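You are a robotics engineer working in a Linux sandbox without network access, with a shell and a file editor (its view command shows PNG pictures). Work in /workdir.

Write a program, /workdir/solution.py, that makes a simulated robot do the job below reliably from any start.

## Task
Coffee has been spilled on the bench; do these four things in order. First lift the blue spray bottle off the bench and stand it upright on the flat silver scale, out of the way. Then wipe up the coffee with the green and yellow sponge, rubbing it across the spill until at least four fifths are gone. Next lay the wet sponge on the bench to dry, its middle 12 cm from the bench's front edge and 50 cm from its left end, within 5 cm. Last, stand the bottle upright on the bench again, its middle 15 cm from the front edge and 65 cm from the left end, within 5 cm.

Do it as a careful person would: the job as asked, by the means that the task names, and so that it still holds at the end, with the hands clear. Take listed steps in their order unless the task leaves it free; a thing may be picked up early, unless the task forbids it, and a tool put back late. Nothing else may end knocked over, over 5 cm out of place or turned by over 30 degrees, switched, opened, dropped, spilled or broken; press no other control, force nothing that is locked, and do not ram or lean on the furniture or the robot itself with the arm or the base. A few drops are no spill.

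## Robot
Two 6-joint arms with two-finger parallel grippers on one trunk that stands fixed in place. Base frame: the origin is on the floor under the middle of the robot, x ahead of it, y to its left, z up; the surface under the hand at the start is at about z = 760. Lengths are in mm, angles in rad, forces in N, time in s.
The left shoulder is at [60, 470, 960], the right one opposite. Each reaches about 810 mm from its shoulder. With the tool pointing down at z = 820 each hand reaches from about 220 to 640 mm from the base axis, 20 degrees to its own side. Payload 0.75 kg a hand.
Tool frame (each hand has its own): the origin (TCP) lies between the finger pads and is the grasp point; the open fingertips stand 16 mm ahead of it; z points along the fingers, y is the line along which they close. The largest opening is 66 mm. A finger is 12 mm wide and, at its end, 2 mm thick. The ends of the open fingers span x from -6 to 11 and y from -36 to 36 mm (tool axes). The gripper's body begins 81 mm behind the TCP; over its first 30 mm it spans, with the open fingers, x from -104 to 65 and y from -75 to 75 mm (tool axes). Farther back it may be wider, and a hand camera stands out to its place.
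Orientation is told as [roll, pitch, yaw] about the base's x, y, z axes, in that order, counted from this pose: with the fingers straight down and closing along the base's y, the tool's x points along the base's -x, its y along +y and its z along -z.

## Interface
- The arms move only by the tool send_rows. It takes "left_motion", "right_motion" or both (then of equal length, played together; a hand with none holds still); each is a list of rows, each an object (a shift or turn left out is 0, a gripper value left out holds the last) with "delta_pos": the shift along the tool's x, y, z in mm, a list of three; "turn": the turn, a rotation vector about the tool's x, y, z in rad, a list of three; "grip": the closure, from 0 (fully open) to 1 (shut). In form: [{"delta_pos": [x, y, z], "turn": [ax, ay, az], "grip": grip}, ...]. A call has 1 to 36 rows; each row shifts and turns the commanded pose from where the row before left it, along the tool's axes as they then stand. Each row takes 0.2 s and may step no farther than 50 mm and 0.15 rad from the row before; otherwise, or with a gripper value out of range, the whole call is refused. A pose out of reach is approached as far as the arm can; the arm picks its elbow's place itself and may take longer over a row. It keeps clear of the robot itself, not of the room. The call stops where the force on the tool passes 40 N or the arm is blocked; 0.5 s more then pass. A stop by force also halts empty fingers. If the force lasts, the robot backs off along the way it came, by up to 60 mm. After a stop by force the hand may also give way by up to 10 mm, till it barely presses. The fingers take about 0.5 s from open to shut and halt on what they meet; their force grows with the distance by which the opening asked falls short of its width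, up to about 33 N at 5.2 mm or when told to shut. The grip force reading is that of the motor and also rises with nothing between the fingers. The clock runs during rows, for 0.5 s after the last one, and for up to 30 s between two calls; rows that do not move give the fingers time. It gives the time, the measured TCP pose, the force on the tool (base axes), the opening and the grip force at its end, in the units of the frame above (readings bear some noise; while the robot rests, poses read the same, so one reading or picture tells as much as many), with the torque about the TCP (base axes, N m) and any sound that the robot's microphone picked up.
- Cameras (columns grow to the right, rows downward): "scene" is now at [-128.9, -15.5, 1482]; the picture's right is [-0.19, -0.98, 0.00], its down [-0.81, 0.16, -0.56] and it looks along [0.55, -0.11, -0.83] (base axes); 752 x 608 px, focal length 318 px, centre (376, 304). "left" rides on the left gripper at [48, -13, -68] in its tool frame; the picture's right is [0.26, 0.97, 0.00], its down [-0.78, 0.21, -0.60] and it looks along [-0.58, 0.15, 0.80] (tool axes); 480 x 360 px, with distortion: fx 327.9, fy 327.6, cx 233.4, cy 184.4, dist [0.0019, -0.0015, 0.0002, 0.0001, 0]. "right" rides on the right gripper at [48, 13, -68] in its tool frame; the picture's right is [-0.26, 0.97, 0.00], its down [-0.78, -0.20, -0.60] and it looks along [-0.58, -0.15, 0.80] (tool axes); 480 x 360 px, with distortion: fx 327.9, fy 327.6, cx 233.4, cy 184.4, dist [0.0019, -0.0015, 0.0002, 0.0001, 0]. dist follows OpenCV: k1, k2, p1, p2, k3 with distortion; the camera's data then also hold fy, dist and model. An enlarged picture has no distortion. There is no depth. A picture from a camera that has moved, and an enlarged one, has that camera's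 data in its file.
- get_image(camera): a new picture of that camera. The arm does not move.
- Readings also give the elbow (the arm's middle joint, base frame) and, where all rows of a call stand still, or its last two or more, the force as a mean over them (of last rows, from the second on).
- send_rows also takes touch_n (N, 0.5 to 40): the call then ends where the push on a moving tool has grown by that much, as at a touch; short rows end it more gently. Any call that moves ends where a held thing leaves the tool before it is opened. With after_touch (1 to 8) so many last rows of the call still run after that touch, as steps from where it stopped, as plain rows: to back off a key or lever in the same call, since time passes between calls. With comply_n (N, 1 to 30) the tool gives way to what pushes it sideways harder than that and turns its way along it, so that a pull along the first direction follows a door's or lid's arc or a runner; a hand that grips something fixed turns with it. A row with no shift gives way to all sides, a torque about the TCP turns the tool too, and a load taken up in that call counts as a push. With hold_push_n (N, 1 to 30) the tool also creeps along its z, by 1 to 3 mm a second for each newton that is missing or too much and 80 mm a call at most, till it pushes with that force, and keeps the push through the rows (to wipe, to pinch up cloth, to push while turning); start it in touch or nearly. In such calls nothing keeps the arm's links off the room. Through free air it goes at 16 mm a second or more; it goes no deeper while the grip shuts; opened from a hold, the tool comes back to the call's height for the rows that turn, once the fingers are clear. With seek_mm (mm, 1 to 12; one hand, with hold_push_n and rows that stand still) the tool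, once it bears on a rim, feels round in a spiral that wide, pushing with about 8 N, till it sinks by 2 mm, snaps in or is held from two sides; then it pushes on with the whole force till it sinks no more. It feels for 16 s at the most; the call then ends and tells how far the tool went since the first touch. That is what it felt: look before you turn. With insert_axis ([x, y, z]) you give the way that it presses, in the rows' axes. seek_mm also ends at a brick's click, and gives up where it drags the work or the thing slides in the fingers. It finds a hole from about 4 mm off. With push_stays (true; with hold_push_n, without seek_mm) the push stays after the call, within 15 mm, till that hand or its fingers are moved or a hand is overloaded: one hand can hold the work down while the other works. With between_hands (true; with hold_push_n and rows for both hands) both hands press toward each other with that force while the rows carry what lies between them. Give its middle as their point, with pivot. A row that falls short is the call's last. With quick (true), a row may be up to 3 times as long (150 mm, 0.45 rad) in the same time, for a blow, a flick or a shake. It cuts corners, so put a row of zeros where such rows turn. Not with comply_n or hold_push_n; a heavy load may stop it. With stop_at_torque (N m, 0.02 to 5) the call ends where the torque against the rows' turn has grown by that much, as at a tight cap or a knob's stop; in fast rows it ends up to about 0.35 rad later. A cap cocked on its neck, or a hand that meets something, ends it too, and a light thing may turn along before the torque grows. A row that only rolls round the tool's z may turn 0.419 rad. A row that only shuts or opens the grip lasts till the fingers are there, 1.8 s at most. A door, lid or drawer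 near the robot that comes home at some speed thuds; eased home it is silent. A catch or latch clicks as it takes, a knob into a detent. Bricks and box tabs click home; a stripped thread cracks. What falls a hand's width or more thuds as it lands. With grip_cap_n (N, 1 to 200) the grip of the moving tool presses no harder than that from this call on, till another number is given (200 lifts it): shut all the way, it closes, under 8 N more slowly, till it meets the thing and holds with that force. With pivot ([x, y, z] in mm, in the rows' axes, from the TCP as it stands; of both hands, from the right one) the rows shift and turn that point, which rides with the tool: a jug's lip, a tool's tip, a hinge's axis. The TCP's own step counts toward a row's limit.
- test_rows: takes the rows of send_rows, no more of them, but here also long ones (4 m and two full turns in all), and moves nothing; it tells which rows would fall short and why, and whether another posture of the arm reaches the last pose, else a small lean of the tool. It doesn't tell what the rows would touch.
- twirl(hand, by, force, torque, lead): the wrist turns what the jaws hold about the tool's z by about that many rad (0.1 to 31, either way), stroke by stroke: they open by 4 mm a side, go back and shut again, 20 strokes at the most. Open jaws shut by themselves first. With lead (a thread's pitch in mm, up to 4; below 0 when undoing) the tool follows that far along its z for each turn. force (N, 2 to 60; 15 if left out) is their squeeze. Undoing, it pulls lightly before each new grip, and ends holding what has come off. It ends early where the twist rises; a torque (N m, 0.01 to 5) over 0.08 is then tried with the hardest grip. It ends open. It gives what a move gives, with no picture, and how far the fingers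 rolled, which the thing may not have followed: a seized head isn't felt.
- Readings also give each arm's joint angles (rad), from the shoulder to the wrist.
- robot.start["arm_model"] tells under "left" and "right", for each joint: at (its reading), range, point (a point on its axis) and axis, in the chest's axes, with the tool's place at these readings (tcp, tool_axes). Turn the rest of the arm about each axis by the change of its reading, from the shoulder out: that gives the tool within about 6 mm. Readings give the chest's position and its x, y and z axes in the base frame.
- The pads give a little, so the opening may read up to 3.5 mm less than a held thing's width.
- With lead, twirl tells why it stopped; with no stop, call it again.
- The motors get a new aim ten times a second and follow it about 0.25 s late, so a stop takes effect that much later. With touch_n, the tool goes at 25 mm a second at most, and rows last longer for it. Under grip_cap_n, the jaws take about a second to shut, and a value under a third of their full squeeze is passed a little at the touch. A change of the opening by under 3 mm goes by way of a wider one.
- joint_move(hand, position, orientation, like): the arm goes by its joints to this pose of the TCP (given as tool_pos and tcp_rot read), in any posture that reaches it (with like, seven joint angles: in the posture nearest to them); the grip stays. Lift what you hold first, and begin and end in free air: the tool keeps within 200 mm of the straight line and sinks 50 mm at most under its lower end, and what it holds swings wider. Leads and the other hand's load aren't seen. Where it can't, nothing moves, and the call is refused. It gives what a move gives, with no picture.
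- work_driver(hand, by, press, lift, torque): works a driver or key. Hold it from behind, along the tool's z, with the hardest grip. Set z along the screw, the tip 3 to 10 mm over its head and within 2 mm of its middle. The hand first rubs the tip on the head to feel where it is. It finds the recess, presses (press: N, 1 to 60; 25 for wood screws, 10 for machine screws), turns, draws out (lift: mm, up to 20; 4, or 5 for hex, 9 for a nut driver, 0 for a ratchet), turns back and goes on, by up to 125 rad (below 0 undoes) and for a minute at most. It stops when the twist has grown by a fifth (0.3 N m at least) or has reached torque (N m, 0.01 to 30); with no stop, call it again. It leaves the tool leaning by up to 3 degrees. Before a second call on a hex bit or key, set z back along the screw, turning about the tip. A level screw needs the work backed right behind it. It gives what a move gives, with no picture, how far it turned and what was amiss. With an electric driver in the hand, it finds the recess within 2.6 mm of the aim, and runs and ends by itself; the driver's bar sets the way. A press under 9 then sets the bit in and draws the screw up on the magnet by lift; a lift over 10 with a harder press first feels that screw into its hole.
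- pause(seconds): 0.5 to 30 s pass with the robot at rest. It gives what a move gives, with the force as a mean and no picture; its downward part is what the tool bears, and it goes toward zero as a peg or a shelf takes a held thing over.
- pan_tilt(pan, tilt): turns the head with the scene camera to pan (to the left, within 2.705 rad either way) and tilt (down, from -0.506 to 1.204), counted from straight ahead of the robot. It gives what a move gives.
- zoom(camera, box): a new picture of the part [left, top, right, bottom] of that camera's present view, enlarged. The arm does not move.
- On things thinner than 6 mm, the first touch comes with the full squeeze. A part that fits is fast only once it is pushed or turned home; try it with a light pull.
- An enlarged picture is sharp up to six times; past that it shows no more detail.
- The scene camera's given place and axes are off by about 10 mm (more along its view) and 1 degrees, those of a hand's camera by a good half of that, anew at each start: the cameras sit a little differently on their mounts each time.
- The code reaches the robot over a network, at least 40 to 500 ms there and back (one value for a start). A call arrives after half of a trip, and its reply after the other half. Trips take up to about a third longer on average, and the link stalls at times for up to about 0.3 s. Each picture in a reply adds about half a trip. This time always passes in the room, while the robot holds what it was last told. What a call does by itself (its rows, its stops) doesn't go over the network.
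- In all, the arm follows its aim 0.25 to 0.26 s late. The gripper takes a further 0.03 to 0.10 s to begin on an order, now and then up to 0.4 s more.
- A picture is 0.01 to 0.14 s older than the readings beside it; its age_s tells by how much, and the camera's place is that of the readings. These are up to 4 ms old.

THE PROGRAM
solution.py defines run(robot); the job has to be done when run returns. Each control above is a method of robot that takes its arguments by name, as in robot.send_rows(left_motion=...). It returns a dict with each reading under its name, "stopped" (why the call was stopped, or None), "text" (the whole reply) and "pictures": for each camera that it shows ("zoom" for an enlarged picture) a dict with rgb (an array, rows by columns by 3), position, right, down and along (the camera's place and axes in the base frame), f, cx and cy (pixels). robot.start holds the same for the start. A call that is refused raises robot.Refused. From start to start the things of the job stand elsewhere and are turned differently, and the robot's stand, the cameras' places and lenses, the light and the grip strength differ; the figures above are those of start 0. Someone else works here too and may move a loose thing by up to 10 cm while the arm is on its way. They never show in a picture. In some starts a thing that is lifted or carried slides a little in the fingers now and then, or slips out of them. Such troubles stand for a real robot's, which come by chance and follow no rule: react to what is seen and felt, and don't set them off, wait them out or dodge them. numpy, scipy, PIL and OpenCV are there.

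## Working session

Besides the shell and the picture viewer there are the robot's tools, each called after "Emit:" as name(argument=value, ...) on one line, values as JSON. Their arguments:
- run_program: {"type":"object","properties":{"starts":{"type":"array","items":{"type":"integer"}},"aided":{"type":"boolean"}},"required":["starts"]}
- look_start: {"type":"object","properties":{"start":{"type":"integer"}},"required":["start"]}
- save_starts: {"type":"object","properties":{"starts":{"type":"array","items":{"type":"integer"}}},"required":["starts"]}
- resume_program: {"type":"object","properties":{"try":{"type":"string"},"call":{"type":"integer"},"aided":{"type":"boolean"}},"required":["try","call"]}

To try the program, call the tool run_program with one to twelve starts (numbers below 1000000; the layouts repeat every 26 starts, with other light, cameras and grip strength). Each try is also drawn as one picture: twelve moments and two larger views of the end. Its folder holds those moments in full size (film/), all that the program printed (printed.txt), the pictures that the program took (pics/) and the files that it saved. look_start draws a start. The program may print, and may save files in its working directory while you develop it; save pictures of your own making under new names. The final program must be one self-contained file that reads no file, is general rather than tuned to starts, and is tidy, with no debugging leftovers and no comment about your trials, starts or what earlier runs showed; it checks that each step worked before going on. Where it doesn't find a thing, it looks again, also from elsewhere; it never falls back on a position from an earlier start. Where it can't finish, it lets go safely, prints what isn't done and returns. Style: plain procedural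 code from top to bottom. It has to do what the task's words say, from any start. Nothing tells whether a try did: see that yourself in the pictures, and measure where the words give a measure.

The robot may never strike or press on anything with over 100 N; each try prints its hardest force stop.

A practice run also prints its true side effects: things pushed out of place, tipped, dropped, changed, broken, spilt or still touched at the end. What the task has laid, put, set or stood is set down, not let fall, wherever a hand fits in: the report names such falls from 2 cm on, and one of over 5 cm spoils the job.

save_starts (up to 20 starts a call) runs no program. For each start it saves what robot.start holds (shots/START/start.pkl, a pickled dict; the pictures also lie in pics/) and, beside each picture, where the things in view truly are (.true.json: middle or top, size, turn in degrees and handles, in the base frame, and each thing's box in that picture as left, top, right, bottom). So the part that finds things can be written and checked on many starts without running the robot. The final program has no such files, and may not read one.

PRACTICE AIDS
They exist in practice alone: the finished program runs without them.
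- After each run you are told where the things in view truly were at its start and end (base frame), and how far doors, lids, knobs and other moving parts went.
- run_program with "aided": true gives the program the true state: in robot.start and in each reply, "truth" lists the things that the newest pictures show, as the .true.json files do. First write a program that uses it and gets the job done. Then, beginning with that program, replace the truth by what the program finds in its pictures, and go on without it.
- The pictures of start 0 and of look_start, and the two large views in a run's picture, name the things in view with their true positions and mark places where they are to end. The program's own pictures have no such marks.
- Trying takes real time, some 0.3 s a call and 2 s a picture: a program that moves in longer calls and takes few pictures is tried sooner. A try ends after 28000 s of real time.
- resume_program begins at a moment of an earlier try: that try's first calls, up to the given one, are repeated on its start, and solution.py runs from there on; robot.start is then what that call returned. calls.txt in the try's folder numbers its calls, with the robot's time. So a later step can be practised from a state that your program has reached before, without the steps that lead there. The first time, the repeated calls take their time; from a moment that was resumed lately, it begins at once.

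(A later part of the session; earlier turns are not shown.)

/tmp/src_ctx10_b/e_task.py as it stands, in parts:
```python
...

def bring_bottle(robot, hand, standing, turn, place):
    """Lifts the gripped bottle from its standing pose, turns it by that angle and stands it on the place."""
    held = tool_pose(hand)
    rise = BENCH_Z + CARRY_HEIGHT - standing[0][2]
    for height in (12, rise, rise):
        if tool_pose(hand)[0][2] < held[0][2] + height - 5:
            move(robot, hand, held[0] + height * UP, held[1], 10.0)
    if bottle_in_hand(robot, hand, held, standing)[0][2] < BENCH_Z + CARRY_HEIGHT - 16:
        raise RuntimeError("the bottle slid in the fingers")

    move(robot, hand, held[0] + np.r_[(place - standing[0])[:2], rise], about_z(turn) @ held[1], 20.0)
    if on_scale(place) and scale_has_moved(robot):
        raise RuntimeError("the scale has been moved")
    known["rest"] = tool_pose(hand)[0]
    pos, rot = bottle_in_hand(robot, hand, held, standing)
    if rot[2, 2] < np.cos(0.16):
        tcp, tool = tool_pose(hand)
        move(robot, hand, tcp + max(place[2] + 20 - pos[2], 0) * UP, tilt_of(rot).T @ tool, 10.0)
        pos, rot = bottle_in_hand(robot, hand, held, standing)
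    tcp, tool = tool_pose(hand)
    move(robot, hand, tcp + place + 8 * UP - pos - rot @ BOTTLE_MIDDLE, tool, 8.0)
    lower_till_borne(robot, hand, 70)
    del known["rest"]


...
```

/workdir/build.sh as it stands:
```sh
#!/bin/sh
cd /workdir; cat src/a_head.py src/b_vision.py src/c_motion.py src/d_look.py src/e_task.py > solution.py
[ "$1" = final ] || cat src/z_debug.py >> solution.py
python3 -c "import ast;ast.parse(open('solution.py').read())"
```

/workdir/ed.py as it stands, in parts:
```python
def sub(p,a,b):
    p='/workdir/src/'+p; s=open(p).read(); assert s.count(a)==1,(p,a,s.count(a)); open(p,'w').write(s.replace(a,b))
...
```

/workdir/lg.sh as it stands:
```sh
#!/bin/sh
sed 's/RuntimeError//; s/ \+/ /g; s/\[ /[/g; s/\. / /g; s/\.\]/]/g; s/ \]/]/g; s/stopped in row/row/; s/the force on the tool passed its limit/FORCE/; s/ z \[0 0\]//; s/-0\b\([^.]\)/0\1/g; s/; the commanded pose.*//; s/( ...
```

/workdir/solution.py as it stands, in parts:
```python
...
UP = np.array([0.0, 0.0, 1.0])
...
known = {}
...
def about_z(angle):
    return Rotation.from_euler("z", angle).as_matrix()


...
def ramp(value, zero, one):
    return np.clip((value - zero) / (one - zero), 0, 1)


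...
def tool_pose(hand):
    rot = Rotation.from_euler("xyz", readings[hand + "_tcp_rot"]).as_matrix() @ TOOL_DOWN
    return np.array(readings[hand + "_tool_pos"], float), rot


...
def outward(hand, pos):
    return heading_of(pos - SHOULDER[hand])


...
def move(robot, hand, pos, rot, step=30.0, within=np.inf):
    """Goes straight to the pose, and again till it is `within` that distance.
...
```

```bash
cd /workdir && python3 - <<'E'
from ed import *
sub('e_task.py', '''def bring_bottle(robot, hand, standing, turn, place):''', '''def lift_bottle(robot, hand, rise):
    """Lifts the gripped bottle by that much. An arm that stays well short is too far out for the load, and draws in."""
    aim, tool = tool_pose(hand)
    move(robot, hand, aim + 12 * UP, tool, 10.0)
    aim = aim + rise * UP
    for _ in range(3):
        move(robot, hand, aim, tool, 10.0)
        short = aim[2] - tool_pose(hand)[0][2]
        if short < 5:
            return
        aim = aim - about_z(outward(hand, aim)) @ (25 * ramp(short, 12, 24), 0, 0)


def bring_bottle(robot, hand, standing, turn, place):''')
sub('e_task.py', '''    for height in (12, rise, rise):
        if tool_pose(hand)[0][2] < held[0][2] + height - 5:
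            move(robot, hand, held[0] + height * UP, held[1], 10.0)
''', '''    lift_bottle(robot, hand, rise)
''')
sub('e_task.py', '"the bottle slid in the fingers"', '"the bottle did not come up far enough"')
E
./build.sh && cat >> solution.py <<'E'
_fb = find_bottle; _n = [0]
def find_bottle(robot):
    pose = _fb(robot); _n[0] += 1
    return (pose[0] + (-14.6, -13.2, 0), about_z(-0.03) @ pose[1]) if _n[0] == 1 else pose
STEPS = STEPS[:2]
E
```

```text
(no output)
```

Emit:
run_program(starts=[10], aided=true)

```text
start 10: the program ran to its end; ended at 134 s after 74 calls; force stops 0; side effects: sponge was laid on the spill, not wiped over it; picture: runs/062_start10/film.png
truly, at the start (base frame, mm): glass cleaner bottle middle [479.0, 15.0, 872.0], turned -6.0 degrees; flat digital scale pan top [428.0, -150.0, 778.0], turned -90.0 degrees; bench sponge middle [493.0, 204.0, 776.0]; bench front top [460.0, -300.0, 760.0], turned -90.0 degrees; glass cleaner bottle trigger middle [448.0, 18.0, 940.0], turned to -0.0 degrees (shut 0.0, open 20.0); flat digital scale middle [410.0, -150.0, 769.0], turned -90.0 degrees; flat digital scale tare button middle [324.0, -205.0, 779.0], slid to -0.0 (shut 0.0, open 2.0); undersize washer middle [569.0, -72.0, 765.0], turned -90.0 degrees; black hex nut middle [570.0, -33.0, 767.0], turned -70.0 degrees; thin hex bolt middle [566.0, 8.0, 768.0], turned -12.0 degrees; blue goods tray middle [590.0, -30.0, 771.0], turned -90.0 degrees; large washer middle [610.0, -70.0, 765.0], turned -90.0 degrees; long hex bolt middle [610.0, 10.0, 769.0], turned 10.0 degrees; pen middle [575.0, 150.0, 765.0], turned -94.0 degrees; clear lot key middle [675.0, 69.0, 804.0], slid to -0.0 (shut 0.0, open 4.0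); grey console cable middle [685.0, -84.0, 765.0]
truly, at the end (base frame, mm): glass cleaner bottle middle [436.0, -144.0, 890.0], turned 4.0 degrees; flat digital scale pan top [428.0, -150.0, 778.0], turned -90.0 degrees; bench sponge middle [493.0, 204.0, 776.0]; bench front top [460.0, -300.0, 760.0], turned -90.0 degrees; blue dust cloth middle [400.0, 539.0, 764.0], its own corners [[284.0, 643.0, 764.0], [295.0, 426.0, 763.0], [513.0, 437.0, 767.0], [503.0, 652.0, 765.0]], 100% lying open; glass cleaner bottle trigger middle [405.0, -146.0, 958.0], turned to -0.0 degrees (shut 0.0, open 20.0); ink pad middle [578.0, 360.0, 767.0], turned -90.0 degrees; flat digital scale tare button middle [324.0, -205.0, 779.0], slid to -0.0 (shut 0.0, open 2.0); old yellow lot card middle [578.0, 570.0, 760.0], its own corners [[543.0, 635.0, 760.0], [537.0, 509.0, 760.0], [613.0, 505.0, 760.0], [619.0, 631.0, 760.0]], 100% lying open
truly, parts that move: glass cleaner bottle trigger turns from 0 (shut) to 20 (open) degrees: -0 at the start, -0 to -0 on the way, -0 at the end; flat digital scale tare button slides from 0 (shut) to 2 (open) mm: -0 at the start, -0 to -0 on the way, -0 at the end; clear lot key slides from 0 (shut) to 4 (open) mm: -0 at the start, -0 to -0 on the way, -0 at the end; add to lot key slides from 0 (shut) to 4 (open) mm: -0 at the start, -0 to -0 on the way, -0 at the end; field knob turns from -35 (shut) to 35 (open) degrees: -35 at the start, -35 to -35 on the way, -35 at the end; measure key slides from 0 (shut) to 4 (open) mm: -0 at the start, -0 to -0 on the way, -0 at the end; top lamp switch turns from -22 (shut) to 22 (open) degrees: 22 at the start, 22 to 22 on the way, 22 at the end
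All four steps are done.
```

```bash
cd /workdir && ./lg.sh 062_start10 | grep -vE "scale_outline" | sed -n 6,40p | cut -c1-165
```

```text
[24.4 c17] find_bottle -> ([484.4 14 760], <yaw 174.7>) fit0 q [86 81] err [-3 -0.2 0.5]
[24.4 c17] plan_carry -> ((left, 3.14, 1.33, 0.00), [440.5 0.5 760]) 
[36.6 c18] move l at [355.6 94.9 1013.6] err [2.6 0 -8.4] rot 1.1 w 487 F [-9 13 -5] op 66.0
[36.6 c19] measure -> ([488.5 24.4 757.2], <yaw 172.6 z [1.5 -0.9]>) d [18.7 23.6 -2.8] in tool [-126.1 28.5 92] fit1 q [73 84] err [1.1 10.4 -2.1]
[42.2 c20] move l at [384.5 18.3 1018.7] err [-0.5 0.1 -0.5] rot 0.5 w 463 F [-3 14 1] op 66.0
[44.6 c21] move l at [386.5 18.9 924.2] err [1.5 0.7 1] rot 0.3 w 448 F [0 -4 5] op 66.0
[44.6 c22] measure -> ([501.8 34.5 761.9], <yaw 174.3 z [-1 -1.7]>) d [13.3 10.2 4.7] in tool [-71.5 31 96.8] fit2 q [51 85] err [14.3 20.4 2.2]
[48.0 c23] move l at [417 41.5 948.2] err [-1.8 -2 -2.7] rot 0.4 w 442 F [6 -13 -6] op 66.0
[51.1 c24] move l at [500.5 34.8 974.1] err [0.7 0.1 1.2] rot 0.3 w 488 F [-10 14 2] op 66.0
[52.7 c25] set_grip -> 24.20 [500.7 34.4 974.2] 22.7
[52.7 c26] sight -> ([489.2 21.5 760], <yaw 174.3 z [0 0]>) d [-12.6 -13 0] fit3 q [2 97] err [1.7 4.3 -0.5] tilt 1
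[54.5 c27] move l at [500.4 34.7 973.6] err [-0.3 0.3 -12.6] rot 1.5 w 491 F [0 -1 -12] op 24.2
[56.8 c28] move l at [500.2 35.1 1007.3] err [-0.5 0.7 -8.9] rot 0.8 w 494 F [2 -1 -15] op 23.7
[58.0 c29] move l at [500.7 34.6 1016.5] err [0 0.2 0.3] rot 0.1 w 496 F [1 -2 -14] op 23.7
[58.0 c30] sight -> ([489.1 21.8 802.1], <yaw 174.3 z [0 0]>) d [-0.1 0.1 -0.2] fit4 q [1 97] err [-2.4 1.6 -1.4] tilt 2
[60.2 c31] move l at [450.9 14.1 1025.1] err [-1.1 0.7 8.9] rot 1.0 w 508 F [-8 20 -5] op 23.7
[60.2 c32] sight -> ([439.4 1.2 810.9], <yaw 179.8 z [0 0]>) d [0 0 0] fit5 q [0 79] err [-5.1 2.2 -1.6] tilt 3
[63.4 c33] move l at [457.7 13.6 980.9] err [0.7 0.2 -1.3] rot 0.5 w 505 F [-4 3 0] op 23.7
[64.6 c34] move l at [457.9 13.4 978.6] err [0.2 -0.2 2.7] rot 0.3 w 505 F [0 -3 -1] op 23.7
[65.9 c35] move l at [458.2 13.4 974.7] err [0.5 -0.2 1.1] rot 0.4 w 504 F [-1 -4 2] op 23.7
[67.2 c36] move l at [458.5 13 974.7] err [0.8 -0.6 5] rot 0.6 w 503 F [2 -1 4] op 23.7
[68.4 c37] move l at [458.4 14.2 974.7] err [0.7 0.6 5] rot 1.0 w 502 F [-1 9 4] op 23.7
[69.6 c38] move l at [458.6 13 974.4] err [0.9 -0.6 4.7] rot 0.3 w 504 F [-6 14 5] op 23.7
[70.8 c39] move l at [457.7 12.7 974.7] err [0 -0.9 5.3] rot 0.6 w 504 F [5 -5 10] op 23.7
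[70.8 c39] lower_till_borne 
[72.2 c40] set_grip -> 66.00 [456.7 14.9 964.3] 0.1
[74.2 c41] move l at [384.5 13.6 990.2] err [-0.6 -0.4 -2.3] rot 0.4 w 482 F [6 -17 -4] op 66.0
[75.6 c42] move l at [382.9 12.9 1050.5] err [-1.6 -0.7 0.5] rot 0.3 w 495 F [1 0 -7] op 66.0
[81.0 c43] move l at [310.4 450.6 1068.5] err [0.4 0.6 -1.5] rot 1.5 w 398 F [-10 -1 -7] op 66.0
[81.0 c46] find_bottle -> ([454.1 -3.5 760], <yaw 178.0>) fit6 q [83 80] err [-2.4 -0.2 0.5]
[81.0 c46] plan_carry -> ((right, 3.14, 1.33, 0.00), [425.5 -147.5 778]) 
[89.0 c47] move r at [321.8 -79.9 1009.9] err [-2.2 -1.8 -12.1] rot 2.1 w 485 F [-10 -16 -5] op 66.0
[89.0 c48] measure -> ([462.2 -12.4 758.6], <yaw 175.1 z [1.7 -2.4]>) d [8 -9 -1.4] in tool [-134.9 -9.9 89.5] fit7 q [87 76] err [5.7 -8.7 -0.6]
[94.8 c49] move r at [361.5 19.7 1020.7] err [-0.9 1.6 0.1] rot 0.2 w 529 F [-4 -23 -1] op 66.0
[97.4 c50] move r at [362.6 19.5 929.5] err [0.2 1.4 3.3] rot 0.2 w 517 F [-1 5 4] op 66.0
```

```bash
cd /workdir && ./build.sh && cat >> solution.py <<'E'
_fb = find_bottle
def find_bottle(robot):
    known["stopovers"] = 4
    return _fb(robot)
STEPS = STEPS[:2]
E
```

```text
(no output)
```

Emit:
run_program(starts=[10], aided=true)

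```text
start 10: the program ran to its end; ended at 141 s after 72 calls; force stops 3, the hardest at 40 N; side effects: sponge was laid on the spill, not wiped over it; picture: runs/063_start10/film.png
truly, at the start (base frame, mm): glass cleaner bottle middle [479.0, 15.0, 872.0], turned -6.0 degrees; flat digital scale pan top [428.0, -150.0, 778.0], turned -90.0 degrees; bench sponge middle [493.0, 204.0, 776.0]; bench front top [460.0, -300.0, 760.0], turned -90.0 degrees; glass cleaner bottle trigger middle [448.0, 18.0, 940.0], turned to -0.0 degrees (shut 0.0, open 20.0); flat digital scale middle [410.0, -150.0, 769.0], turned -90.0 degrees; flat digital scale tare button middle [324.0, -205.0, 779.0], slid to -0.0 (shut 0.0, open 2.0); undersize washer middle [569.0, -72.0, 765.0], turned -90.0 degrees; black hex nut middle [570.0, -33.0, 767.0], turned -70.0 degrees; thin hex bolt middle [566.0, 8.0, 768.0], turned -12.0 degrees; blue goods tray middle [590.0, -30.0, 771.0], turned -90.0 degrees; large washer middle [610.0, -70.0, 765.0], turned -90.0 degrees; long hex bolt middle [610.0, 10.0, 769.0], turned 10.0 degrees; pen middle [575.0, 150.0, 765.0], turned -94.0 degrees; clear lot key middle [675.0, 69.0, 804.0], slid to -0.0 (shut 0.0, open 4.0); grey console cable middle [685.0, -84.0, 765.0]
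truly, at the end (base frame, mm): glass cleaner bottle middle [427.0, -142.0, 890.0], turned 4.0 degrees; bench sponge middle [493.0, 204.0, 776.0]; bench front top [460.0, -300.0, 760.0], turned -90.0 degrees; blue dust cloth middle [400.0, 539.0, 764.0], its own corners [[284.0, 643.0, 764.0], [295.0, 426.0, 763.0], [513.0, 437.0, 767.0], [503.0, 652.0, 765.0]], 100% lying open; glass cleaner bottle trigger middle [396.0, -144.0, 958.0], turned to -0.0 degrees (shut 0.0, open 20.0); flat digital scale tare button middle [324.0, -205.0, 779.0], slid to -0.0 (shut 0.0, open 2.0); ink pad middle [578.0, 360.0, 767.0], turned -90.0 degrees; old yellow lot card middle [578.0, 570.0, 760.0], its own corners [[543.0, 635.0, 760.0], [537.0, 509.0, 760.0], [613.0, 505.0, 760.0], [619.0, 631.0, 760.0]], 100% lying open
truly, parts that move: glass cleaner bottle trigger turns from 0 (shut) to 20 (open) degrees: -0 at the start, -0 to -0 on the way, -0 at the end; flat digital scale tare button slides from 0 (shut) to 2 (open) mm: -0 at the start, -0 to -0 on the way, -0 at the end; clear lot key slides from 0 (shut) to 4 (open) mm: -0 at the start, -0 to -0 on the way, -0 at the end; add to lot key slides from 0 (shut) to 4 (open) mm: -0 at the start, -0 to -0 on the way, -0 at the end; measure key slides from 0 (shut) to 4 (open) mm: -0 at the start, -0 to -0 on the way, -0 at the end; field knob turns from -35 (shut) to 35 (open) degrees: -35 at the start, -35 to -35 on the way, -35 at the end; top lamp switch turns from -22 (shut) to 22 (open) degrees: 22 at the start, 22 to 22 on the way, 22 at the end; back light switch turns from -22 (shut) to 22 (open) degrees: 22 at the start, 22 to 22 on the way, 22 at the end
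Starting afresh, as the right arm was stopped: stopped in row 9 (right hand): the force on the tool passed its
All four steps are done.
```

```bash
cd /workdir && ./lg.sh 063_start10 | grep -vE "scale_outline" | sed -n 6,32p | cut -c1-165
```

```text
[24.3 c17] find_bottle -> ([484.5 14.1 760], <yaw 174.6>) fit0 q [86 81] err [-2.9 -0.1 0.5]
[24.3 c17] plan_carry -> ((right, 3.14, 1.33, 0.00), [425.5 -147.5 778]) 
[35.5 c18] move r at [427.1 -126.3 1011] err [-3.1 -0.6 -11] rot 1.5 w 513 F [-17 -13 -7] op 66.0
[35.5 c19] measure -> ([504.9 20.5 760.9], <yaw 169.2 z [1.7 -1.6]>) d [20.4 6.5 0.9] in tool [-145.7 -20 89.1] fit1 q [85 68] err [17.6 7.1 1.7]
[43.4 c20] move r at [409.2 62.4 1020.3] err [0.7 2.1 -2.6] rot 0.8 w 600 F [-8 -34 -2] op 66.0
[46.0 c21] move r at [409.7 61 930.1] err [1.2 0.7 1.8] rot 0.4 w 589 F [0 8 6] op 66.0
[46.0 c22] measure -> ([505.3 -4.3 755.6], <yaw 171.0 z [2.9 -4.2]>) d [0.4 -24.8 -5.3] in tool [-60.5 -44.8 93.4] fit2 q [71 84] err [17.9 -18 -3.4]
[49.4 c23] move r at [421.1 9.2 945.9] err [-0.6 -1.1 -5] rot 0.5 w 537 F [8 27 -6] op 66.0
[52.4 c24] move r at [502.7 -4.9 970.1] err [-0.6 -0.9 3.5] rot 0.5 w 557 F [-13 -22 1] op 66.0
[54.1 c25] set_grip -> 24.60 [503.3 -3.3 969.8] 23.2
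[54.1 c26] sight -> ([488.6 8.9 760], <yaw 170.9 z [0 0]>) d [-16.7 13.2 0] fit3 q [3 95] err [2.2 -0.7 -0.5] tilt 2
[56.1 c27] move r at [502.4 -4.8 970.4] err [-0.9 -1.5 -11.4] rot 0.9 w 559 F [-3 -6 -13] op 24.4
[58.3 c28] move r at [503.5 -1.4 990.1] err [0.2 1.9 -21.7] rot 2.0 w 566 F [9 15 -17] op 23.7
[59.6 c29] send RAISED ('the right arm was stopped: row 3 (right hand): FORCE at 40 N 
[62.9 c31] send RAISED ('the right arm was stopped: row 5 (right hand): FORCE at 40 N 
[67.1 c33] send RAISED ('the right arm was stopped: row 9 (right hand): FORCE at 40 N 
[67.1 c33] move RAISED ('the right arm was stopped: row 9 (right hand): FORCE at 40 N 
[67.1 c33] PRINT Starting afresh, as the right arm was stopped: row 9 (right hand): FORCE at 40 N 
[68.3 c34] move r at [502.8 -3.7 970.5] err [-0.5 -0.4 -0.8] rot 1.2 w 566 F [-14 -26 1] op 23.7
[69.5 c35] move r at [504.2 -3.4 970.3] err [1.4 0.3 4.8] rot 0.5 w 566 F [0 4 8] op 23.7
[70.7 c36] move r at [504.7 -2.7 970.1] err [1.9 1 4.8] rot 0.8 w 566 F [9 20 12] op 23.7
[70.7 c36] lower_till_borne 
[72.2 c37] set_grip -> 66.00 [500.7 -0.5 966.1] 0.1
[74.4 c38] move r at [438.8 6.9 991.4] err [2.3 -2.5 -11.1] rot 0.9 w 553 F [11 27 -3] op 66.0
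[76.6 c39] move r at [413.5 -23.5 1051.5] err [-0.4 0.9 1.5] rot 0.2 w 532 F [10 24 0] op 66.0
[87.5 c41] move r at [309.8 -501.6 1065.8] err [-0.2 -1.6 -4.2] rot 2.0 w 396 F [-8 4 -8] op 66.0
[87.5 c41] let_go 
```

```bash
cd /workdir && ls src && diff -r src /tmp/src_ctx10_b; wc -l src/*.py; cat build.sh
```

```text
a_head.py
b_vision.py
c_motion.py
d_look.py
e_task.py
y_drop.py
y_moved.py
y_plumb.py
y_resume.py
z_debug.py
diff -r src/e_task.py /tmp/src_ctx10_b/e_task.py
216,228d215
< def lift_bottle(robot, hand, rise):
<     """Lifts the gripped bottle by that much. An arm that stays well short is too far out for the load, and draws in."""
<     aim, tool = tool_pose(hand)
<     move(robot, hand, aim + 12 * UP, tool, 10.0)
<     aim = aim + rise * UP
<     for _ in range(3):
<         move(robot, hand, aim, tool, 10.0)
<         short = aim[2] - tool_pose(hand)[0][2]
<         if short < 5:
<             return
<         aim = aim - about_z(outward(hand, aim)) @ (25 * ramp(short, 12, 24), 0, 0)
< 
< 
233c220,222
<     lift_bottle(robot, hand, rise)
---
>     for height in (12, rise, rise):
>         if tool_pose(hand)[0][2] < held[0][2] + height - 5:
>             move(robot, hand, held[0] + height * UP, held[1], 10.0)
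235c224
<         raise RuntimeError("the bottle did not come up far enough")
---
>         raise RuntimeError("the bottle slid in the fingers")
Only in src: y_moved.py
   65 src/a_head.py
  430 src/b_vision.py
  210 src/c_motion.py
  223 src/d_look.py
  498 src/e_task.py
   41 src/y_drop.py
   20 src/y_moved.py
   12 src/y_plumb.py
   14 src/y_resume.py
   80 src/z_debug.py
 1593 total
#!/bin/sh
cd /workdir; cat src/a_head.py src/b_vision.py src/c_motion.py src/d_look.py src/e_task.py > solution.py
[ "$1" = final ] || cat src/z_debug.py >> solution.py
python3 -c "import ast;ast.parse(open('solution.py').read())"
```

```bash
cd /workdir && cp /tmp/src_ctx10_b/e_task.py src/e_task.py && sed -i 's/the bottle slid in the fingers/the bottle did not come up far enough/' src/e_task.py && diff src/e_task.py /tmp/src_ctx10_b/e_task.py; ./build.sh final; cat src/a_head.py src/b_vision.py
```

```text
224c224
<         raise RuntimeError("the bottle did not come up far enough")
---
>         raise RuntimeError("the bottle slid in the fingers")
"""Stand a spray bottle on the scale, wipe up a coffee spill, then put sponge and bottle in their places.

Lengths are in mm, angles in rad, all in the base frame unless a name says otherwise.
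A pose is a position and a rotation matrix.
"""
import itertools

import cv2
import numpy as np
from scipy.ndimage import map_coordinates
from scipy.optimize import least_squares, minimize
from scipy.spatial.transform import Rotation

# The task: places as (from the bench's front edge, from its left end).
SPONGE_PLACE = (120.0, 500.0)
BOTTLE_PLACE = (150.0, 650.0)
SPONGE_STOPOVER = (190.0, 440.0)

# The things.
BENCH_Z = 760.0
FREE_DEPTH = 320.0  # from the front edge; trays and instruments stand farther back
SCALE_TOP_Z = BENCH_Z + 18.0
SCALE_HALF = np.array([110.0, 85.0])
SCALE_MARKS = np.array([[-85.0, 0.0], [-85.0, -55.0]])
PAN_BEHIND_MIDDLE = 18.0
BOTTLE_MIDDLE = np.array([5.0, 0.0, 0.0])
BOTTLE_NECK = np.array([0.0, 0.0, 153.0])
BOTTLE_HALF = np.array([41.0, 26.0])
SPONGE_HALF = np.array([47.0, 32.3])
SPONGE_HEIGHT = 32.0

# Where the TCP holds the bottle and where the fingertips hold the sponge, in the things' own frames.
BOTTLE_GRIP = np.array([2.0, 0.0, 211.0])
SPONGE_GRIP = np.array([0.0, 0.0, 11.0])
NECK_IN_TOOL = np.array([2.0, 0.0, 4.0])  # where the neck of a fallen bottle is held
CARRY_HEIGHT = 42.0
PAST_TRIGGER = 0.3  # the closure at which the fingers pass between the bottle's neck and its trigger
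SPONGE_LIFT = 24.0
SPONGE_SLIDE = 72.0

# The robot.
UP = np.array([0.0, 0.0, 1.0])
TOOL_DOWN = np.diag([-1.0, 1.0, -1.0])
SHOULDER = {"left": np.array([60.0, 470.0, 960.0]), "right": np.array([60.0, -470.0, 960.0])}
PARK = {"left": np.array([310.0, 450.0, 1070.0]), "right": np.array([310.0, -500.0, 1070.0])}
TRAVEL_Z = 1050.0
UPPER_ARM, FOREARM, WRIST_TO_TCP = 306.0, 300.0, 200.0
JOINT_LAG = np.array([2.0, 18.0, 0.0, 7.0, 3.0, 3.0, 2.0]) / 1000  # how far friction holds each joint back
WRIST_BEND = 5  # the number of that joint
FINGERTIPS = np.array([2.0, 0.0, 16.0])
# Outline of one open finger in the tool frame, as the hand camera sees it.
FINGER_OUTLINE = np.array([[14.2, 45.3, -14], [7.2, 34.6, 16], [7.0, 33.3, 16], [-2.8, 33.3, 16], [-12.0, 35.4, -14]])
# Corners of one open finger and of the whole gripper in the tool frame, with a margin.
FINGER_HULL = np.array([[x, y, 16] for x in (-3.5, 8) for y in (33, 35.5)]
                       + [[x, y, -45] for x in (-23, 23) for y in (36, 58)])
GRIPPER_HULL = np.array([[x, side * y, z] for side in (1, -1) for x, y, z in (
    (20, 25, 25), (-20, 25, 25), (80, 40, -55), (70, 85, -110), (-110, 85, -90), (55, 55, -250), (-55, 55, -250))])
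# How far off the scene camera may sit on its mount: shifts along its axes and turns about them.
MOUNT_PLAY = np.repeat([12.0, 0.02], 3)

# The robot's latest reply, and what has been found out or taken hold of in this run.
readings = {}
known = {}


# ---------------------------------------------------------------- geometry

def about_z(angle):
    return Rotation.from_euler("z", angle).as_matrix()


def heading_of(vector):
    return float(np.arctan2(vector[1], vector[0]))


def wrap(angle):
    return (angle + np.pi) % (2 * np.pi) - np.pi


def camera_axes(pic):
    return np.array([pic["right"], pic["down"], pic["along"]]).T


def to_pixels(pic, in_camera):
    depth = np.maximum(in_camera[..., 2:], 5.0)
    return (pic["cx"], pic["cy"]) + pic["f"] * in_camera[..., :2] / depth


def project(pic, points):
    return to_pixels(pic, (np.asarray(points, float) - pic["position"]) @ camera_axes(pic))


def on_bench(pic, pixels):
    """The points at bench height that show at these pixels."""
    rays = np.c_[(pixels - (pic["cx"], pic["cy"])) / pic["f"], np.ones(len(pixels))] @ camera_axes(pic).T
    return pic["position"] + rays * (BENCH_Z - pic["position"][2]) / rays[:, 2:]


def remounted(pic, mount):
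    """The picture with its camera shifted by mount[:3] and turned by mount[3:], both in the camera's axes."""
    axes = camera_axes(pic)
    right, down, along = (axes @ Rotation.from_rotvec(mount[3:]).as_matrix()).T
    return {**pic, "position": pic["position"] + axes @ mount[:3], "right": right, "down": down, "along": along}


def grid(x_range, y_range, step, z):
    """Points of a level plane; rows run along x, columns along y."""
    x, y = np.meshgrid(np.arange(*x_range, step), np.arange(*y_range, step), indexing="ij")
    return np.dstack([x, y, np.full(x.shape, z)])


def sample(pic, image, points):
    """Values of an image of this picture where the points (rows by columns by 3) show."""
    pixels = project(pic, points).astype(np.float32)
    return cv2.remap(image, pixels[..., 0], pixels[..., 1], cv2.INTER_LINEAR)


# ---------------------------------------------------------------- colours and shapes

def ramp(value, zero, one):
    return np.clip((value - zero) / (one - zero), 0, 1)


def colour_maps(pic):
    """How strongly each pixel has each colour of interest, from 0 to 1."""
    if "colours" not in pic:
        smooth = cv2.GaussianBlur(pic["rgb"].astype(np.float32) / 255, (0, 0), 0.7)
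        hue, sat, val = cv2.split(cv2.cvtColor(smooth, cv2.COLOR_RGB2HSV))
        lit = ramp(val, 0.04, 0.09)
        blue = ramp(hue, 195, 205) * ramp(hue, 255, 240) * ramp(sat, 0.35, 0.65) * lit
        green = ramp(hue, 70, 95) * ramp(hue, 185, 170) * ramp(sat, 0.11, 0.22) * lit
        pic["colours"] = {
            "orange": ramp(hue, 8, 16) * ramp(hue, 48, 42) * ramp(sat, 0.55, 0.8) * ramp(val, 0.08, 0.16),
            "yellow": ramp(hue, 30, 37) * ramp(hue, 95, 70) * ramp(sat + (hue - 40) / 120, 0.4, 0.52) * lit,
            "brown": ramp(hue, 2, 10) * ramp(hue, 50, 42) * ramp(sat, 0.45, 0.7) * lit,
            "green": green,
            "blue": blue,
            "blue or green": np.minimum(blue + green, 1),
            "saturation": sat,
            "log": np.log(smooth.mean(axis=2) + 0.03),
        }
    return pic["colours"]


def oval(half_x, half_y, z, power=1.0):
    angle = np.linspace(0, 2 * np.pi, 20, endpoint=False)
    unit = np.c_[np.cos(angle), np.sin(angle)]
    return np.c_[np.sign(unit) * abs(unit) ** power * (half_x, half_y), np.full(len(angle), z)]


def slab(outline_xz, half_y):
    return np.array([[x, y, z] for x, z in outline_xz for y in (-half_y, half_y)], float)


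def rounded_block(half, radius, z_low, z_high):
    angle = np.radians(np.arange(7.5, 360, 15))
    unit = np.c_[np.cos(angle), np.sin(angle)]
    outline = np.sign(unit) * (half - radius) + unit * radius
    return np.array([[x, y, z] for x, y in outline for z in (z_low, z_high)])


def reframed(thing, rot, origin):
    """The thing with its origin moved to that point of it, and turned about it by rot."""
    return {**thing, "parts": [(colour, (points - origin) @ rot.T) for colour, points in thing["parts"]]}


# Each thing is a set of convex parts with their share of two colours. Its origin is the middle of
# its underside and z points up; x points along the bottle's nozzle and along the sponge's length.
BOTTLE = {
    "name": "bottle",
    "carried at": BOTTLE_GRIP[2] + CARRY_HEIGHT,
    "most lean": np.radians(76),
    "colours": ("orange", "blue or green"),
    "weights": (1.0, 0.5),
    "yaws": np.radians(np.arange(0, 360, 30)),
    "parts": [
        ((0, 1), np.r_[oval(41, 26, 4, 0.8), oval(41, 26, 15, 0.8)]),
        ((0, 0.85), np.r_[oval(41, 26, 15, 0.8), oval(41, 26, 57, 0.8)]),
        ((0, 0), np.r_[oval(41, 27, 15, 0.8)[12:19], oval(41, 27, 57, 0.8)[12:19]]),
        ((0, 0.95), np.r_[oval(41, 26, 57, 0.8), oval(41, 26, 86, 0.8)]),
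        ((0, 1), np.r_[oval(41, 26, 86, 0.8), oval(27, 19, 115), oval(12, 12, 142)]),
        ((0, 1), np.r_[oval(12.5, 12.5, 142), oval(12.5, 12.5, 164)]),
        ((1, 0), np.r_[oval(16, 16, 164), oval(16, 16, 181.5)]),
        ((1, 0), np.r_[oval(10, 10, 181.5), oval(10, 10, 196)]),
        ((0, 0), slab([(-38, 194), (0, 194), (45, 203), (45, 224), (-27, 225)], 11.6)),
        ((0, 0), slab([(-41, 183.5), (-35, 183.5), (-18, 194), (-27, 225)], 11.6)),
        ((1, 0), slab([(45, 206), (58, 206), (58, 221), (45, 221)], 7.5)),
        ((1, 0), slab([(32, 203), (38, 203), (46.7, 176.5), (40.7, 176.5)], 6.4)),
        ((1, 0), slab([(39.6, 156), (43.8, 156), (46.7, 176.5), (40.7, 176.5)], 6.4)),
    ],
}
SPONGE = {
    "name": "sponge",
    "carried at": 40.0,
    "most lean": np.radians(40),
    "colours": ("green", "yellow"),
    "weights": (1.0, 0.5),
    "yaws": np.radians(np.arange(0, 180, 30)),
    "parts": [
        ((0, 1), rounded_block(SPONGE_HALF, 8, 0, 25)),
        ((1, 0), rounded_block(SPONGE_HALF - 0.5, 8, 25, SPONGE_HEIGHT - 0.5)),
    ],
}
# The sponge standing on a long edge, with its yellow side toward y.
SPONGE_ON_EDGE = {
    **reframed(SPONGE, Rotation.from_euler("x", np.pi / 2).as_matrix(), (0, -SPONGE_HALF[1], SPONGE_HEIGHT / 2)),
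    "yaws": BOTTLE["yaws"],
}
# The bottle's rotation when it lies on each of its four sides, with its head toward x.
ON_ITS_SIDE = Rotation.from_euler("zy", [(90, 93), (-90, 93), (0, 85), (180, 90)], degrees=True).as_matrix()
# How far off a first guess at a pose may be: shifts along x, y and z, tilts about x and y, and yaw.
LEVEL = (40, 40, 0, 0, 0, 1.0)
GRIPPED = (30, 30, 0, 0, 0, 0.03)
HANGING = (8, 8, 18, 0.1, 0.1, 0.1)
FROM_AFAR = (30, 30, 4, 0.05, 0.05, 0.1)
FROM_NEAR = (15, 15, 4, 0.04, 0.04, 0.05)
NUDGED = (15, 15, 4, 0.04, 0.04, 0.1)
PINCHED = (20, 20, 4, 0, 0, 0.1)
PROPPED = (30, 30, 12, 0.15, 0.1, 0.1)
CLINGING = (15, 15, 25, 0.3, 0.3, 0.15)


# ---------------------------------------------------------------- fitting a shape to a picture

def outlines(pic, thing, pos, rot):
    """The parts' outlines in the picture with their colours, farthest first."""
    axes = camera_axes(pic)
    parts = [(colour, (points @ rot.T + pos - pic["position"]) @ axes) for colour, points in thing["parts"]]
    parts.sort(key=lambda part: -np.linalg.norm(part[1], axis=1).min())
    return [(colour, cv2.convexHull(to_pixels(pic, points).astype(np.float32))[:, 0]) for colour, points in parts]


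def cut_window(pic, thing, pos, rot, size):
    """The colour maps around the thing, scaled so that it spans about `size` pixels."""
    corners = np.vstack([outline for _, outline in outlines(pic, thing, pos, rot)])
    limit = np.array(pic["rgb"].shape[1::-1])
    low, high = np.clip(corners.min(axis=0), 0, limit), np.clip(corners.max(axis=0), 0, limit)
    span = max((high - low).max(), 20.0)
    low = np.clip(low - 0.35 * span, 0, limit - 8).astype(int)
    high = np.clip(high + 0.35 * span, low + 8, limit).astype(int)
    shape = np.maximum((high - low) * size / span, 4).astype(int)
    maps = colour_maps(pic)
    layers = [maps[name] for name in thing["colours"]] + [pic.get("unhidden", np.ones_like(maps["log"]))]
    cut = cv2.resize(np.dstack(layers)[low[1]:high[1], low[0]:high[0]], tuple(shape), interpolation=cv2.INTER_AREA)
    return {"low": low, "scale": shape / (high - low), "seen": cut[..., :2], "unhidden": cut[..., 2:]}


def draw(pic, thing, pos, rot, window):
    """The colour maps that the thing would give in the window."""
    rows, columns = window["seen"].shape[:2]
    canvas = np.zeros((3 * rows, 3 * columns, 3), np.uint8)
    for colour, outline in outlines(pic, thing, pos, rot):
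        corners = (outline + 0.5 - window["low"]) * 3 * window["scale"] - 0.5
        cv2.fillConvexPoly(canvas, np.round(16 * corners).astype(np.int32), (255 * colour[0], 255 * colour[1], 0), 8, 4)
    return cv2.resize(canvas, (columns, rows), interpolation=cv2.INTER_AREA)[..., :2].astype(np.float32) / 255


def nudged(pos, rot, change, pivot):
    """The pose shifted by change[:3], turned about its z by change[5] and tilted about the pivot by change[3:5]."""
    tilt = Rotation.from_rotvec(np.r_[change[3:5], 0]).as_matrix()
    return pivot + tilt @ (pos + change[:3] - pivot), tilt @ rot @ about_z(change[5])


def refine(pic, thing, pos, rot, spread, sizes, rounds=8):
    """The pose near the given one that fits the picture best, found by Gauss-Newton steps in ever finer windows.

    `spread` tells how far off each number of nudged() is likely to be; 0 keeps that number as it is.
    """
    spread = np.array(spread, float)
    pivot = pic.get("pivot", pos)
    change = np.zeros(6)
    for size in sizes:
        window = cut_window(pic, thing, *nudged(pos, rot, change, pivot), size)
        pixel = np.linalg.norm(pos - pic["position"]) / (pic["f"] * window["scale"][0])
        blur = max(1.0, 55 / size)
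        weight = window["unhidden"] * np.float32(thing["weights"]) * np.float32(pixel * np.sqrt(1.4 * blur / size))
        steps = np.diag(np.repeat([0.7, 0.014], 3) * pixel)[spread > 0]

        def misfit(trial):
            drawn = draw(pic, thing, *nudged(pos, rot, trial, pivot), window)
            difference = cv2.GaussianBlur((drawn - window["seen"]) * weight, (0, 0), blur)
            return np.r_[difference.ravel(), trial / (spread + 1e-9)]

        error = misfit(change)
        for _ in range(rounds):
            slopes = np.array([misfit(change + step) - misfit(change - step) for step in steps]) / 2
            stride = -np.linalg.solve(slopes @ slopes.T, slopes @ error) @ steps
            trials = [(misfit(change + share * stride), share) for share in (2.0, 1.0, 0.4)]
            better, share = min(trials, key=lambda trial: trial[0] @ trial[0])
            if better @ better > 0.9999 * (error @ error):
                break
            change, error = change + share * stride, better
    return nudged(pos, rot, change, pivot)


def agreement(pic, thing, pos, rot):
    """For each of the thing's two colours, the share of its expected area that shows that colour."""
    window = cut_window(pic, thing, pos, rot, 100)
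    drawn = draw(pic, thing, pos, rot, window) * window["unhidden"]
    return np.minimum(drawn, window["seen"]).sum(axis=(0, 1)) / (drawn.sum(axis=(0, 1)) + 10)


def fit_level(pic, thing, pos):
    """Pose of a thing that rests level at the height of pos, somewhere near it, at any yaw."""
    fits = [refine(pic, thing, pos, about_z(yaw), LEVEL, (36,), 5) for yaw in thing["yaws"]]
    fits.sort(key=lambda fit: -agreement(pic, thing, *fit) @ thing["weights"])
    fits = [refine(pic, thing, *fit, LEVEL, (110,)) for fit in fits[:3]]
    return max(fits, key=lambda fit: agreement(pic, thing, *fit) @ thing["weights"])


def fit_fallen(pic, neck):
    """Pose of a bottle that lies with its neck near this place, maybe propped up by something."""
    fits = []
    for lying in ON_ITS_SIDE:
        shape = reframed(BOTTLE, lying, BOTTLE_NECK)
        height = BENCH_Z + 3 - min(points[:, 2].min() for _, points in shape["parts"])
        pos, rot = refine(pic, shape, *fit_level(pic, shape, np.r_[neck[:2], height]), PROPPED, (60, 130))
        fits.append((pos - rot @ lying @ BOTTLE_NECK, rot @ lying))
    return max(fits, key=lambda fit: agreement(pic, BOTTLE, *fit) @ BOTTLE["weights"])


def peaks(score, points, count, apart):
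    """The places of the highest scores, some way apart."""
    score, found = score.copy(), []
    while len(found) < count and score.max() > 0.1:
        found.append(points[np.unravel_index(score.argmax(), score.shape)])
        score[np.linalg.norm(points - found[-1], axis=2) < apart] = 0
    return found


def bottle_candidates(pic):
    """Places where something blue stands up under something orange."""
    maps = colour_maps(pic)
    points = grid((200, 640), (-480, 480), 5.0, BENCH_Z)
    blue = np.mean([sample(pic, maps["blue"], points + z * UP) for z in range(90, 151, 10)], axis=0)
    orange = cv2.blur(cv2.dilate(sample(pic, maps["orange"], points + 178 * UP), np.ones((5, 5))), (7, 7))
    return peaks(cv2.blur(blue, (5, 3)) * (0.2 + 0.8 * orange), points, 4, 60)


def neck_candidates(pic):
    """Places just over the bench where something orange lies next to something blue."""
    maps = colour_maps(pic)
    points = grid((200, 720), (-520, 560), 5.0, BENCH_Z + BOTTLE_HALF.mean())
    orange, blue = (sample(pic, maps[name], points) for name in ("orange", "blue"))
    return peaks(24 * cv2.blur(orange, (7, 7)) * cv2.blur(blue, (15, 15)), points, 3, 70)


def sponge_candidates(pic):
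    """Places of sponge-sized green or yellow patches, greener and nearer ones first."""
    maps = colour_maps(pic)
    points = grid((200, 660), (-480, 560), 5.0, BENCH_Z)
    colour = cv2.blur(sample(pic, maps["green"] + 0.5 * maps["yellow"], points + SPONGE_HEIGHT * UP), (13, 13))
    return peaks(colour * (1 - points[..., 0] / 900), points, 5, 70)


# ---------------------------------------------------------------- bench, scale and spill in a picture

def innermost_edge(pic, start, outward, length, width):
    """The first long, straight step from light to dark on the way outward from start, at bench height.

    Gives the middle of that line and its turn from square to `outward`, or None.
    """
    maps = colour_maps(pic)
    usable = cv2.erode(np.float32(maps["blue"] < 0.15), np.ones((5, 5)))
    points = grid((0, width), (-length / 2, length / 2), 2.0, 0.0)
    turns = np.arange(-0.12, 0.121, 0.004)
    scores = []
    for turn in turns:
        sheared = points - points[..., 1:2] * (np.tan(turn), 0, 0)
        placed = sheared @ about_z(outward).T + start
        view, valid = sample(pic, maps["log"], placed), sample(pic, usable, placed) > 0.99
        scores.append((np.clip(view[:-3] - view[3:], -0.15, 0.15) * valid[:-3] * valid[3:]).mean(axis=1))
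    scores = np.array(scores)
    best = cv2.GaussianBlur(scores, (3, 3), 0).max(axis=0)
    strong = np.flatnonzero(best > max(0.6 * best.max(), 0.045))
    if len(strong) == 0:
        return None
    row = strong[0] + best[strong[0]:strong[0] + 6].argmax()
    turn = turns[cv2.GaussianBlur(scores, (3, 3), 0)[:, row].argmax()]
    return start + about_z(outward) @ (points[[row, row + 3], 0, 0].mean(), 0, 0), turn


def bench_edges(pic):
    """A point of the bench's front edge, a point of its left end and the heading square to the front edge."""
    front = innermost_edge(pic, np.array([420.0, 50.0, BENCH_Z]), np.pi, 800, 300)
    if front is None:
        return None
    point, heading = front
    end = innermost_edge(pic, point + about_z(heading) @ (250, 250, 0), heading + np.pi / 2, 480, 650)
    return None if end is None else (point, end[0], heading)


def scale_outline(pic, heading, around, radius):
    """Middle, yaw and clearness of the scale within `radius` of a place.

    It is a light, uncoloured rectangle with dark figures and a dark button near its front.
    """
    maps = colour_maps(pic)
    points = grid((-radius - 120, radius + 120), (-radius - 100, radius + 100), 2.5, 0.0)
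    half_x, half_y = np.round(SCALE_HALF / 2.5).astype(int)
    best = (-1.0, None, None)
    for yaw in heading + np.radians(np.arange(-44, 45, 2)):
        placed = points @ about_z(yaw).T + around
        view = sample(pic, maps["log"], placed)
        along_x = np.roll(view, -1, 0) - np.roll(view, 1, 0)
        along_y = np.roll(view, -1, 1) - np.roll(view, 1, 1)
        sides = []
        for sign in (1, -1):
            across = cv2.dilate(cv2.blur(np.clip(sign * along_x, -0.1, 0.25), (2 * half_y - 11, 1)), np.ones((3, 1)))
            flank = cv2.dilate(cv2.blur(np.clip(sign * along_y, -0.1, 0.25), (1, 2 * half_x - 11)), np.ones((1, 3)))
            sides += [np.roll(across, sign * half_x, 0), np.roll(flank, sign * half_y, 1)]
        specks = cv2.morphologyEx(view, cv2.MORPH_BLACKHAT, np.ones((11, 11)))
        specks = ramp(cv2.blur(np.minimum(specks, 0.5), (7, 5)), 0.05, 0.25)
        marks = np.minimum(*(np.roll(specks, np.round(-mark / 2.5).astype(int), (0, 1)) for mark in SCALE_MARKS))
        coloured = cv2.blur(sample(pic, maps["blue or green"], placed), (2 * half_y, 2 * half_x))
        score = cv2.GaussianBlur(np.mean(sides, axis=0) / 0.25 + 0.25 * marks - ramp(coloured, 0.25, 0.5), (0, 0), 0.8)
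        score[(np.linalg.norm(points, axis=2) > radius) | (placed[..., 0] < 260) | (placed[..., 0] > 560)] = -1
        index = np.unravel_index(score.argmax(), score.shape)
        if score[index] > best[0]:
            best = (float(score[index]), placed[index], yaw)
    return best[1], best[2], best[0]


def brown_patches(pic, points):
    """Mask, on a grid of bench points, of the brown patches with their glints filled in."""
    brown = np.uint8(sample(pic, colour_maps(pic)["brown"], points) > 0.5)
    contours, _ = cv2.findContours(brown, cv2.RETR_EXTERNAL, cv2.CHAIN_APPROX_SIMPLE)
    return cv2.drawContours(brown, contours, -1, 1, cv2.FILLED)


# ---------------------------------------------------------------- how the cameras sit on their mounts

def bench_matches(first, second):
    """For each of two pictures, the pixels at which the same details of the bench top show."""
    points = grid((230, 680), (-500, 800), 2.0, BENCH_Z)
    levels = [sample(pic, colour_maps(pic)["log"], points) for pic in (first, second)]
    views = [np.uint8(np.clip(128 + 150 * (level - cv2.GaussianBlur(level, (0, 0), 8)), 0, 255)) for level in levels]
    here = cv2.goodFeaturesToTrack(views[0], 300, 0.02, 6)
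    if here is None:
        return np.empty((2, 0, 2))
    there = cv2.calcOpticalFlowPyrLK(views[0], views[1], here, None, winSize=(17, 17), maxLevel=3)[0]
    back = cv2.calcOpticalFlowPyrLK(views[1], views[0], there, None, winSize=(17, 17), maxLevel=3)[0]
    sure = np.linalg.norm(back - here, axis=2) < 0.5
    return [project(pic, points[0, 0] + 2.0 * np.c_[cells[sure][:, ::-1], np.zeros(sure.sum())])
            for pic, cells in ((first, here), (second, there))]


def head_mount(pics):
    """How far the scene camera sits from its stated pose, from pictures at several poses of the head.

    Only with the true pose do the details of the bench top come to lie at the same places in all of them.
    """
    matches = [(pic, *bench_matches(pics[0], pic)) for pic in pics[1:]]

    def misfit(mount):
        first = remounted(pics[0], mount)
        misses = [project(remounted(pic, mount), on_bench(first, here)) - there for pic, here, there in matches]
        return np.r_[np.concatenate(misses).ravel(), 0.1 * mount / MOUNT_PLAY]

    mount = np.zeros(6)
    for tolerance in (2.0, 0.3):
        mount = least_squares(misfit, mount, loss="cauchy", f_scale=tolerance, x_scale=MOUNT_PLAY).x
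    return mount if (abs(misfit(mount)) < 0.5).sum() > 200 else np.zeros(6)


def finger_score(pics, offsets, gap):
    """How well the fingers' outline lies on dark-to-light edges if the camera sits off by each offset."""
    share = np.linspace(0.1, 0.9, 14)[:, None]
    starts, ends = [], []
    for side, (first, second) in itertools.product((1, -1), ((0, 1), (2, 3), (2, 3), (3, 4))):
        a, b = FINGER_OUTLINE[[first, second][::side]] * (1, side, 1)
        starts.append(a + (b - a) * share)
        ends.append(a + (b - a) * (share + 0.01))
    total = 0.0
    for pic in pics:
        here, ahead = (project(pic, np.vstack(points) - offsets[:, None]) for points in (starts, ends))
        along = (ahead - here) / np.linalg.norm(ahead - here, axis=-1, keepdims=True)
        inward = gap * along[..., ::-1] * (1, -1)
        outer, inner = (map_coordinates(pic["level"], np.moveaxis(at[..., ::-1], -1, 0), order=1, mode="nearest")
                        for at in (here - inward, here + inward))
        total = total + np.tanh((outer - inner) / 4).mean(axis=-1)
    return total / len(pics)


def hand_mount(pics):
    """How far a hand camera sits from its stated place, from pictures (in the tool frame) of the open fingers."""
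    across = np.arange(-18, 18.1, 1.5)
    offsets = np.array(list(itertools.product(across, across, np.arange(-16, 17, 4.0)))) @ camera_axes(pics[0]).T
    first = offsets[finger_score(pics, offsets, 3.5).argmax()]
    for gap in (3.0, 1.5):
        first = minimize(lambda offset: -finger_score(pics, offset[None], gap)[0], first, method="Nelder-Mead",
                         options={"initial_simplex": first + np.eye(4, 3, -1), "xatol": 0.03, "fatol": 1e-4}).x
    return first
```

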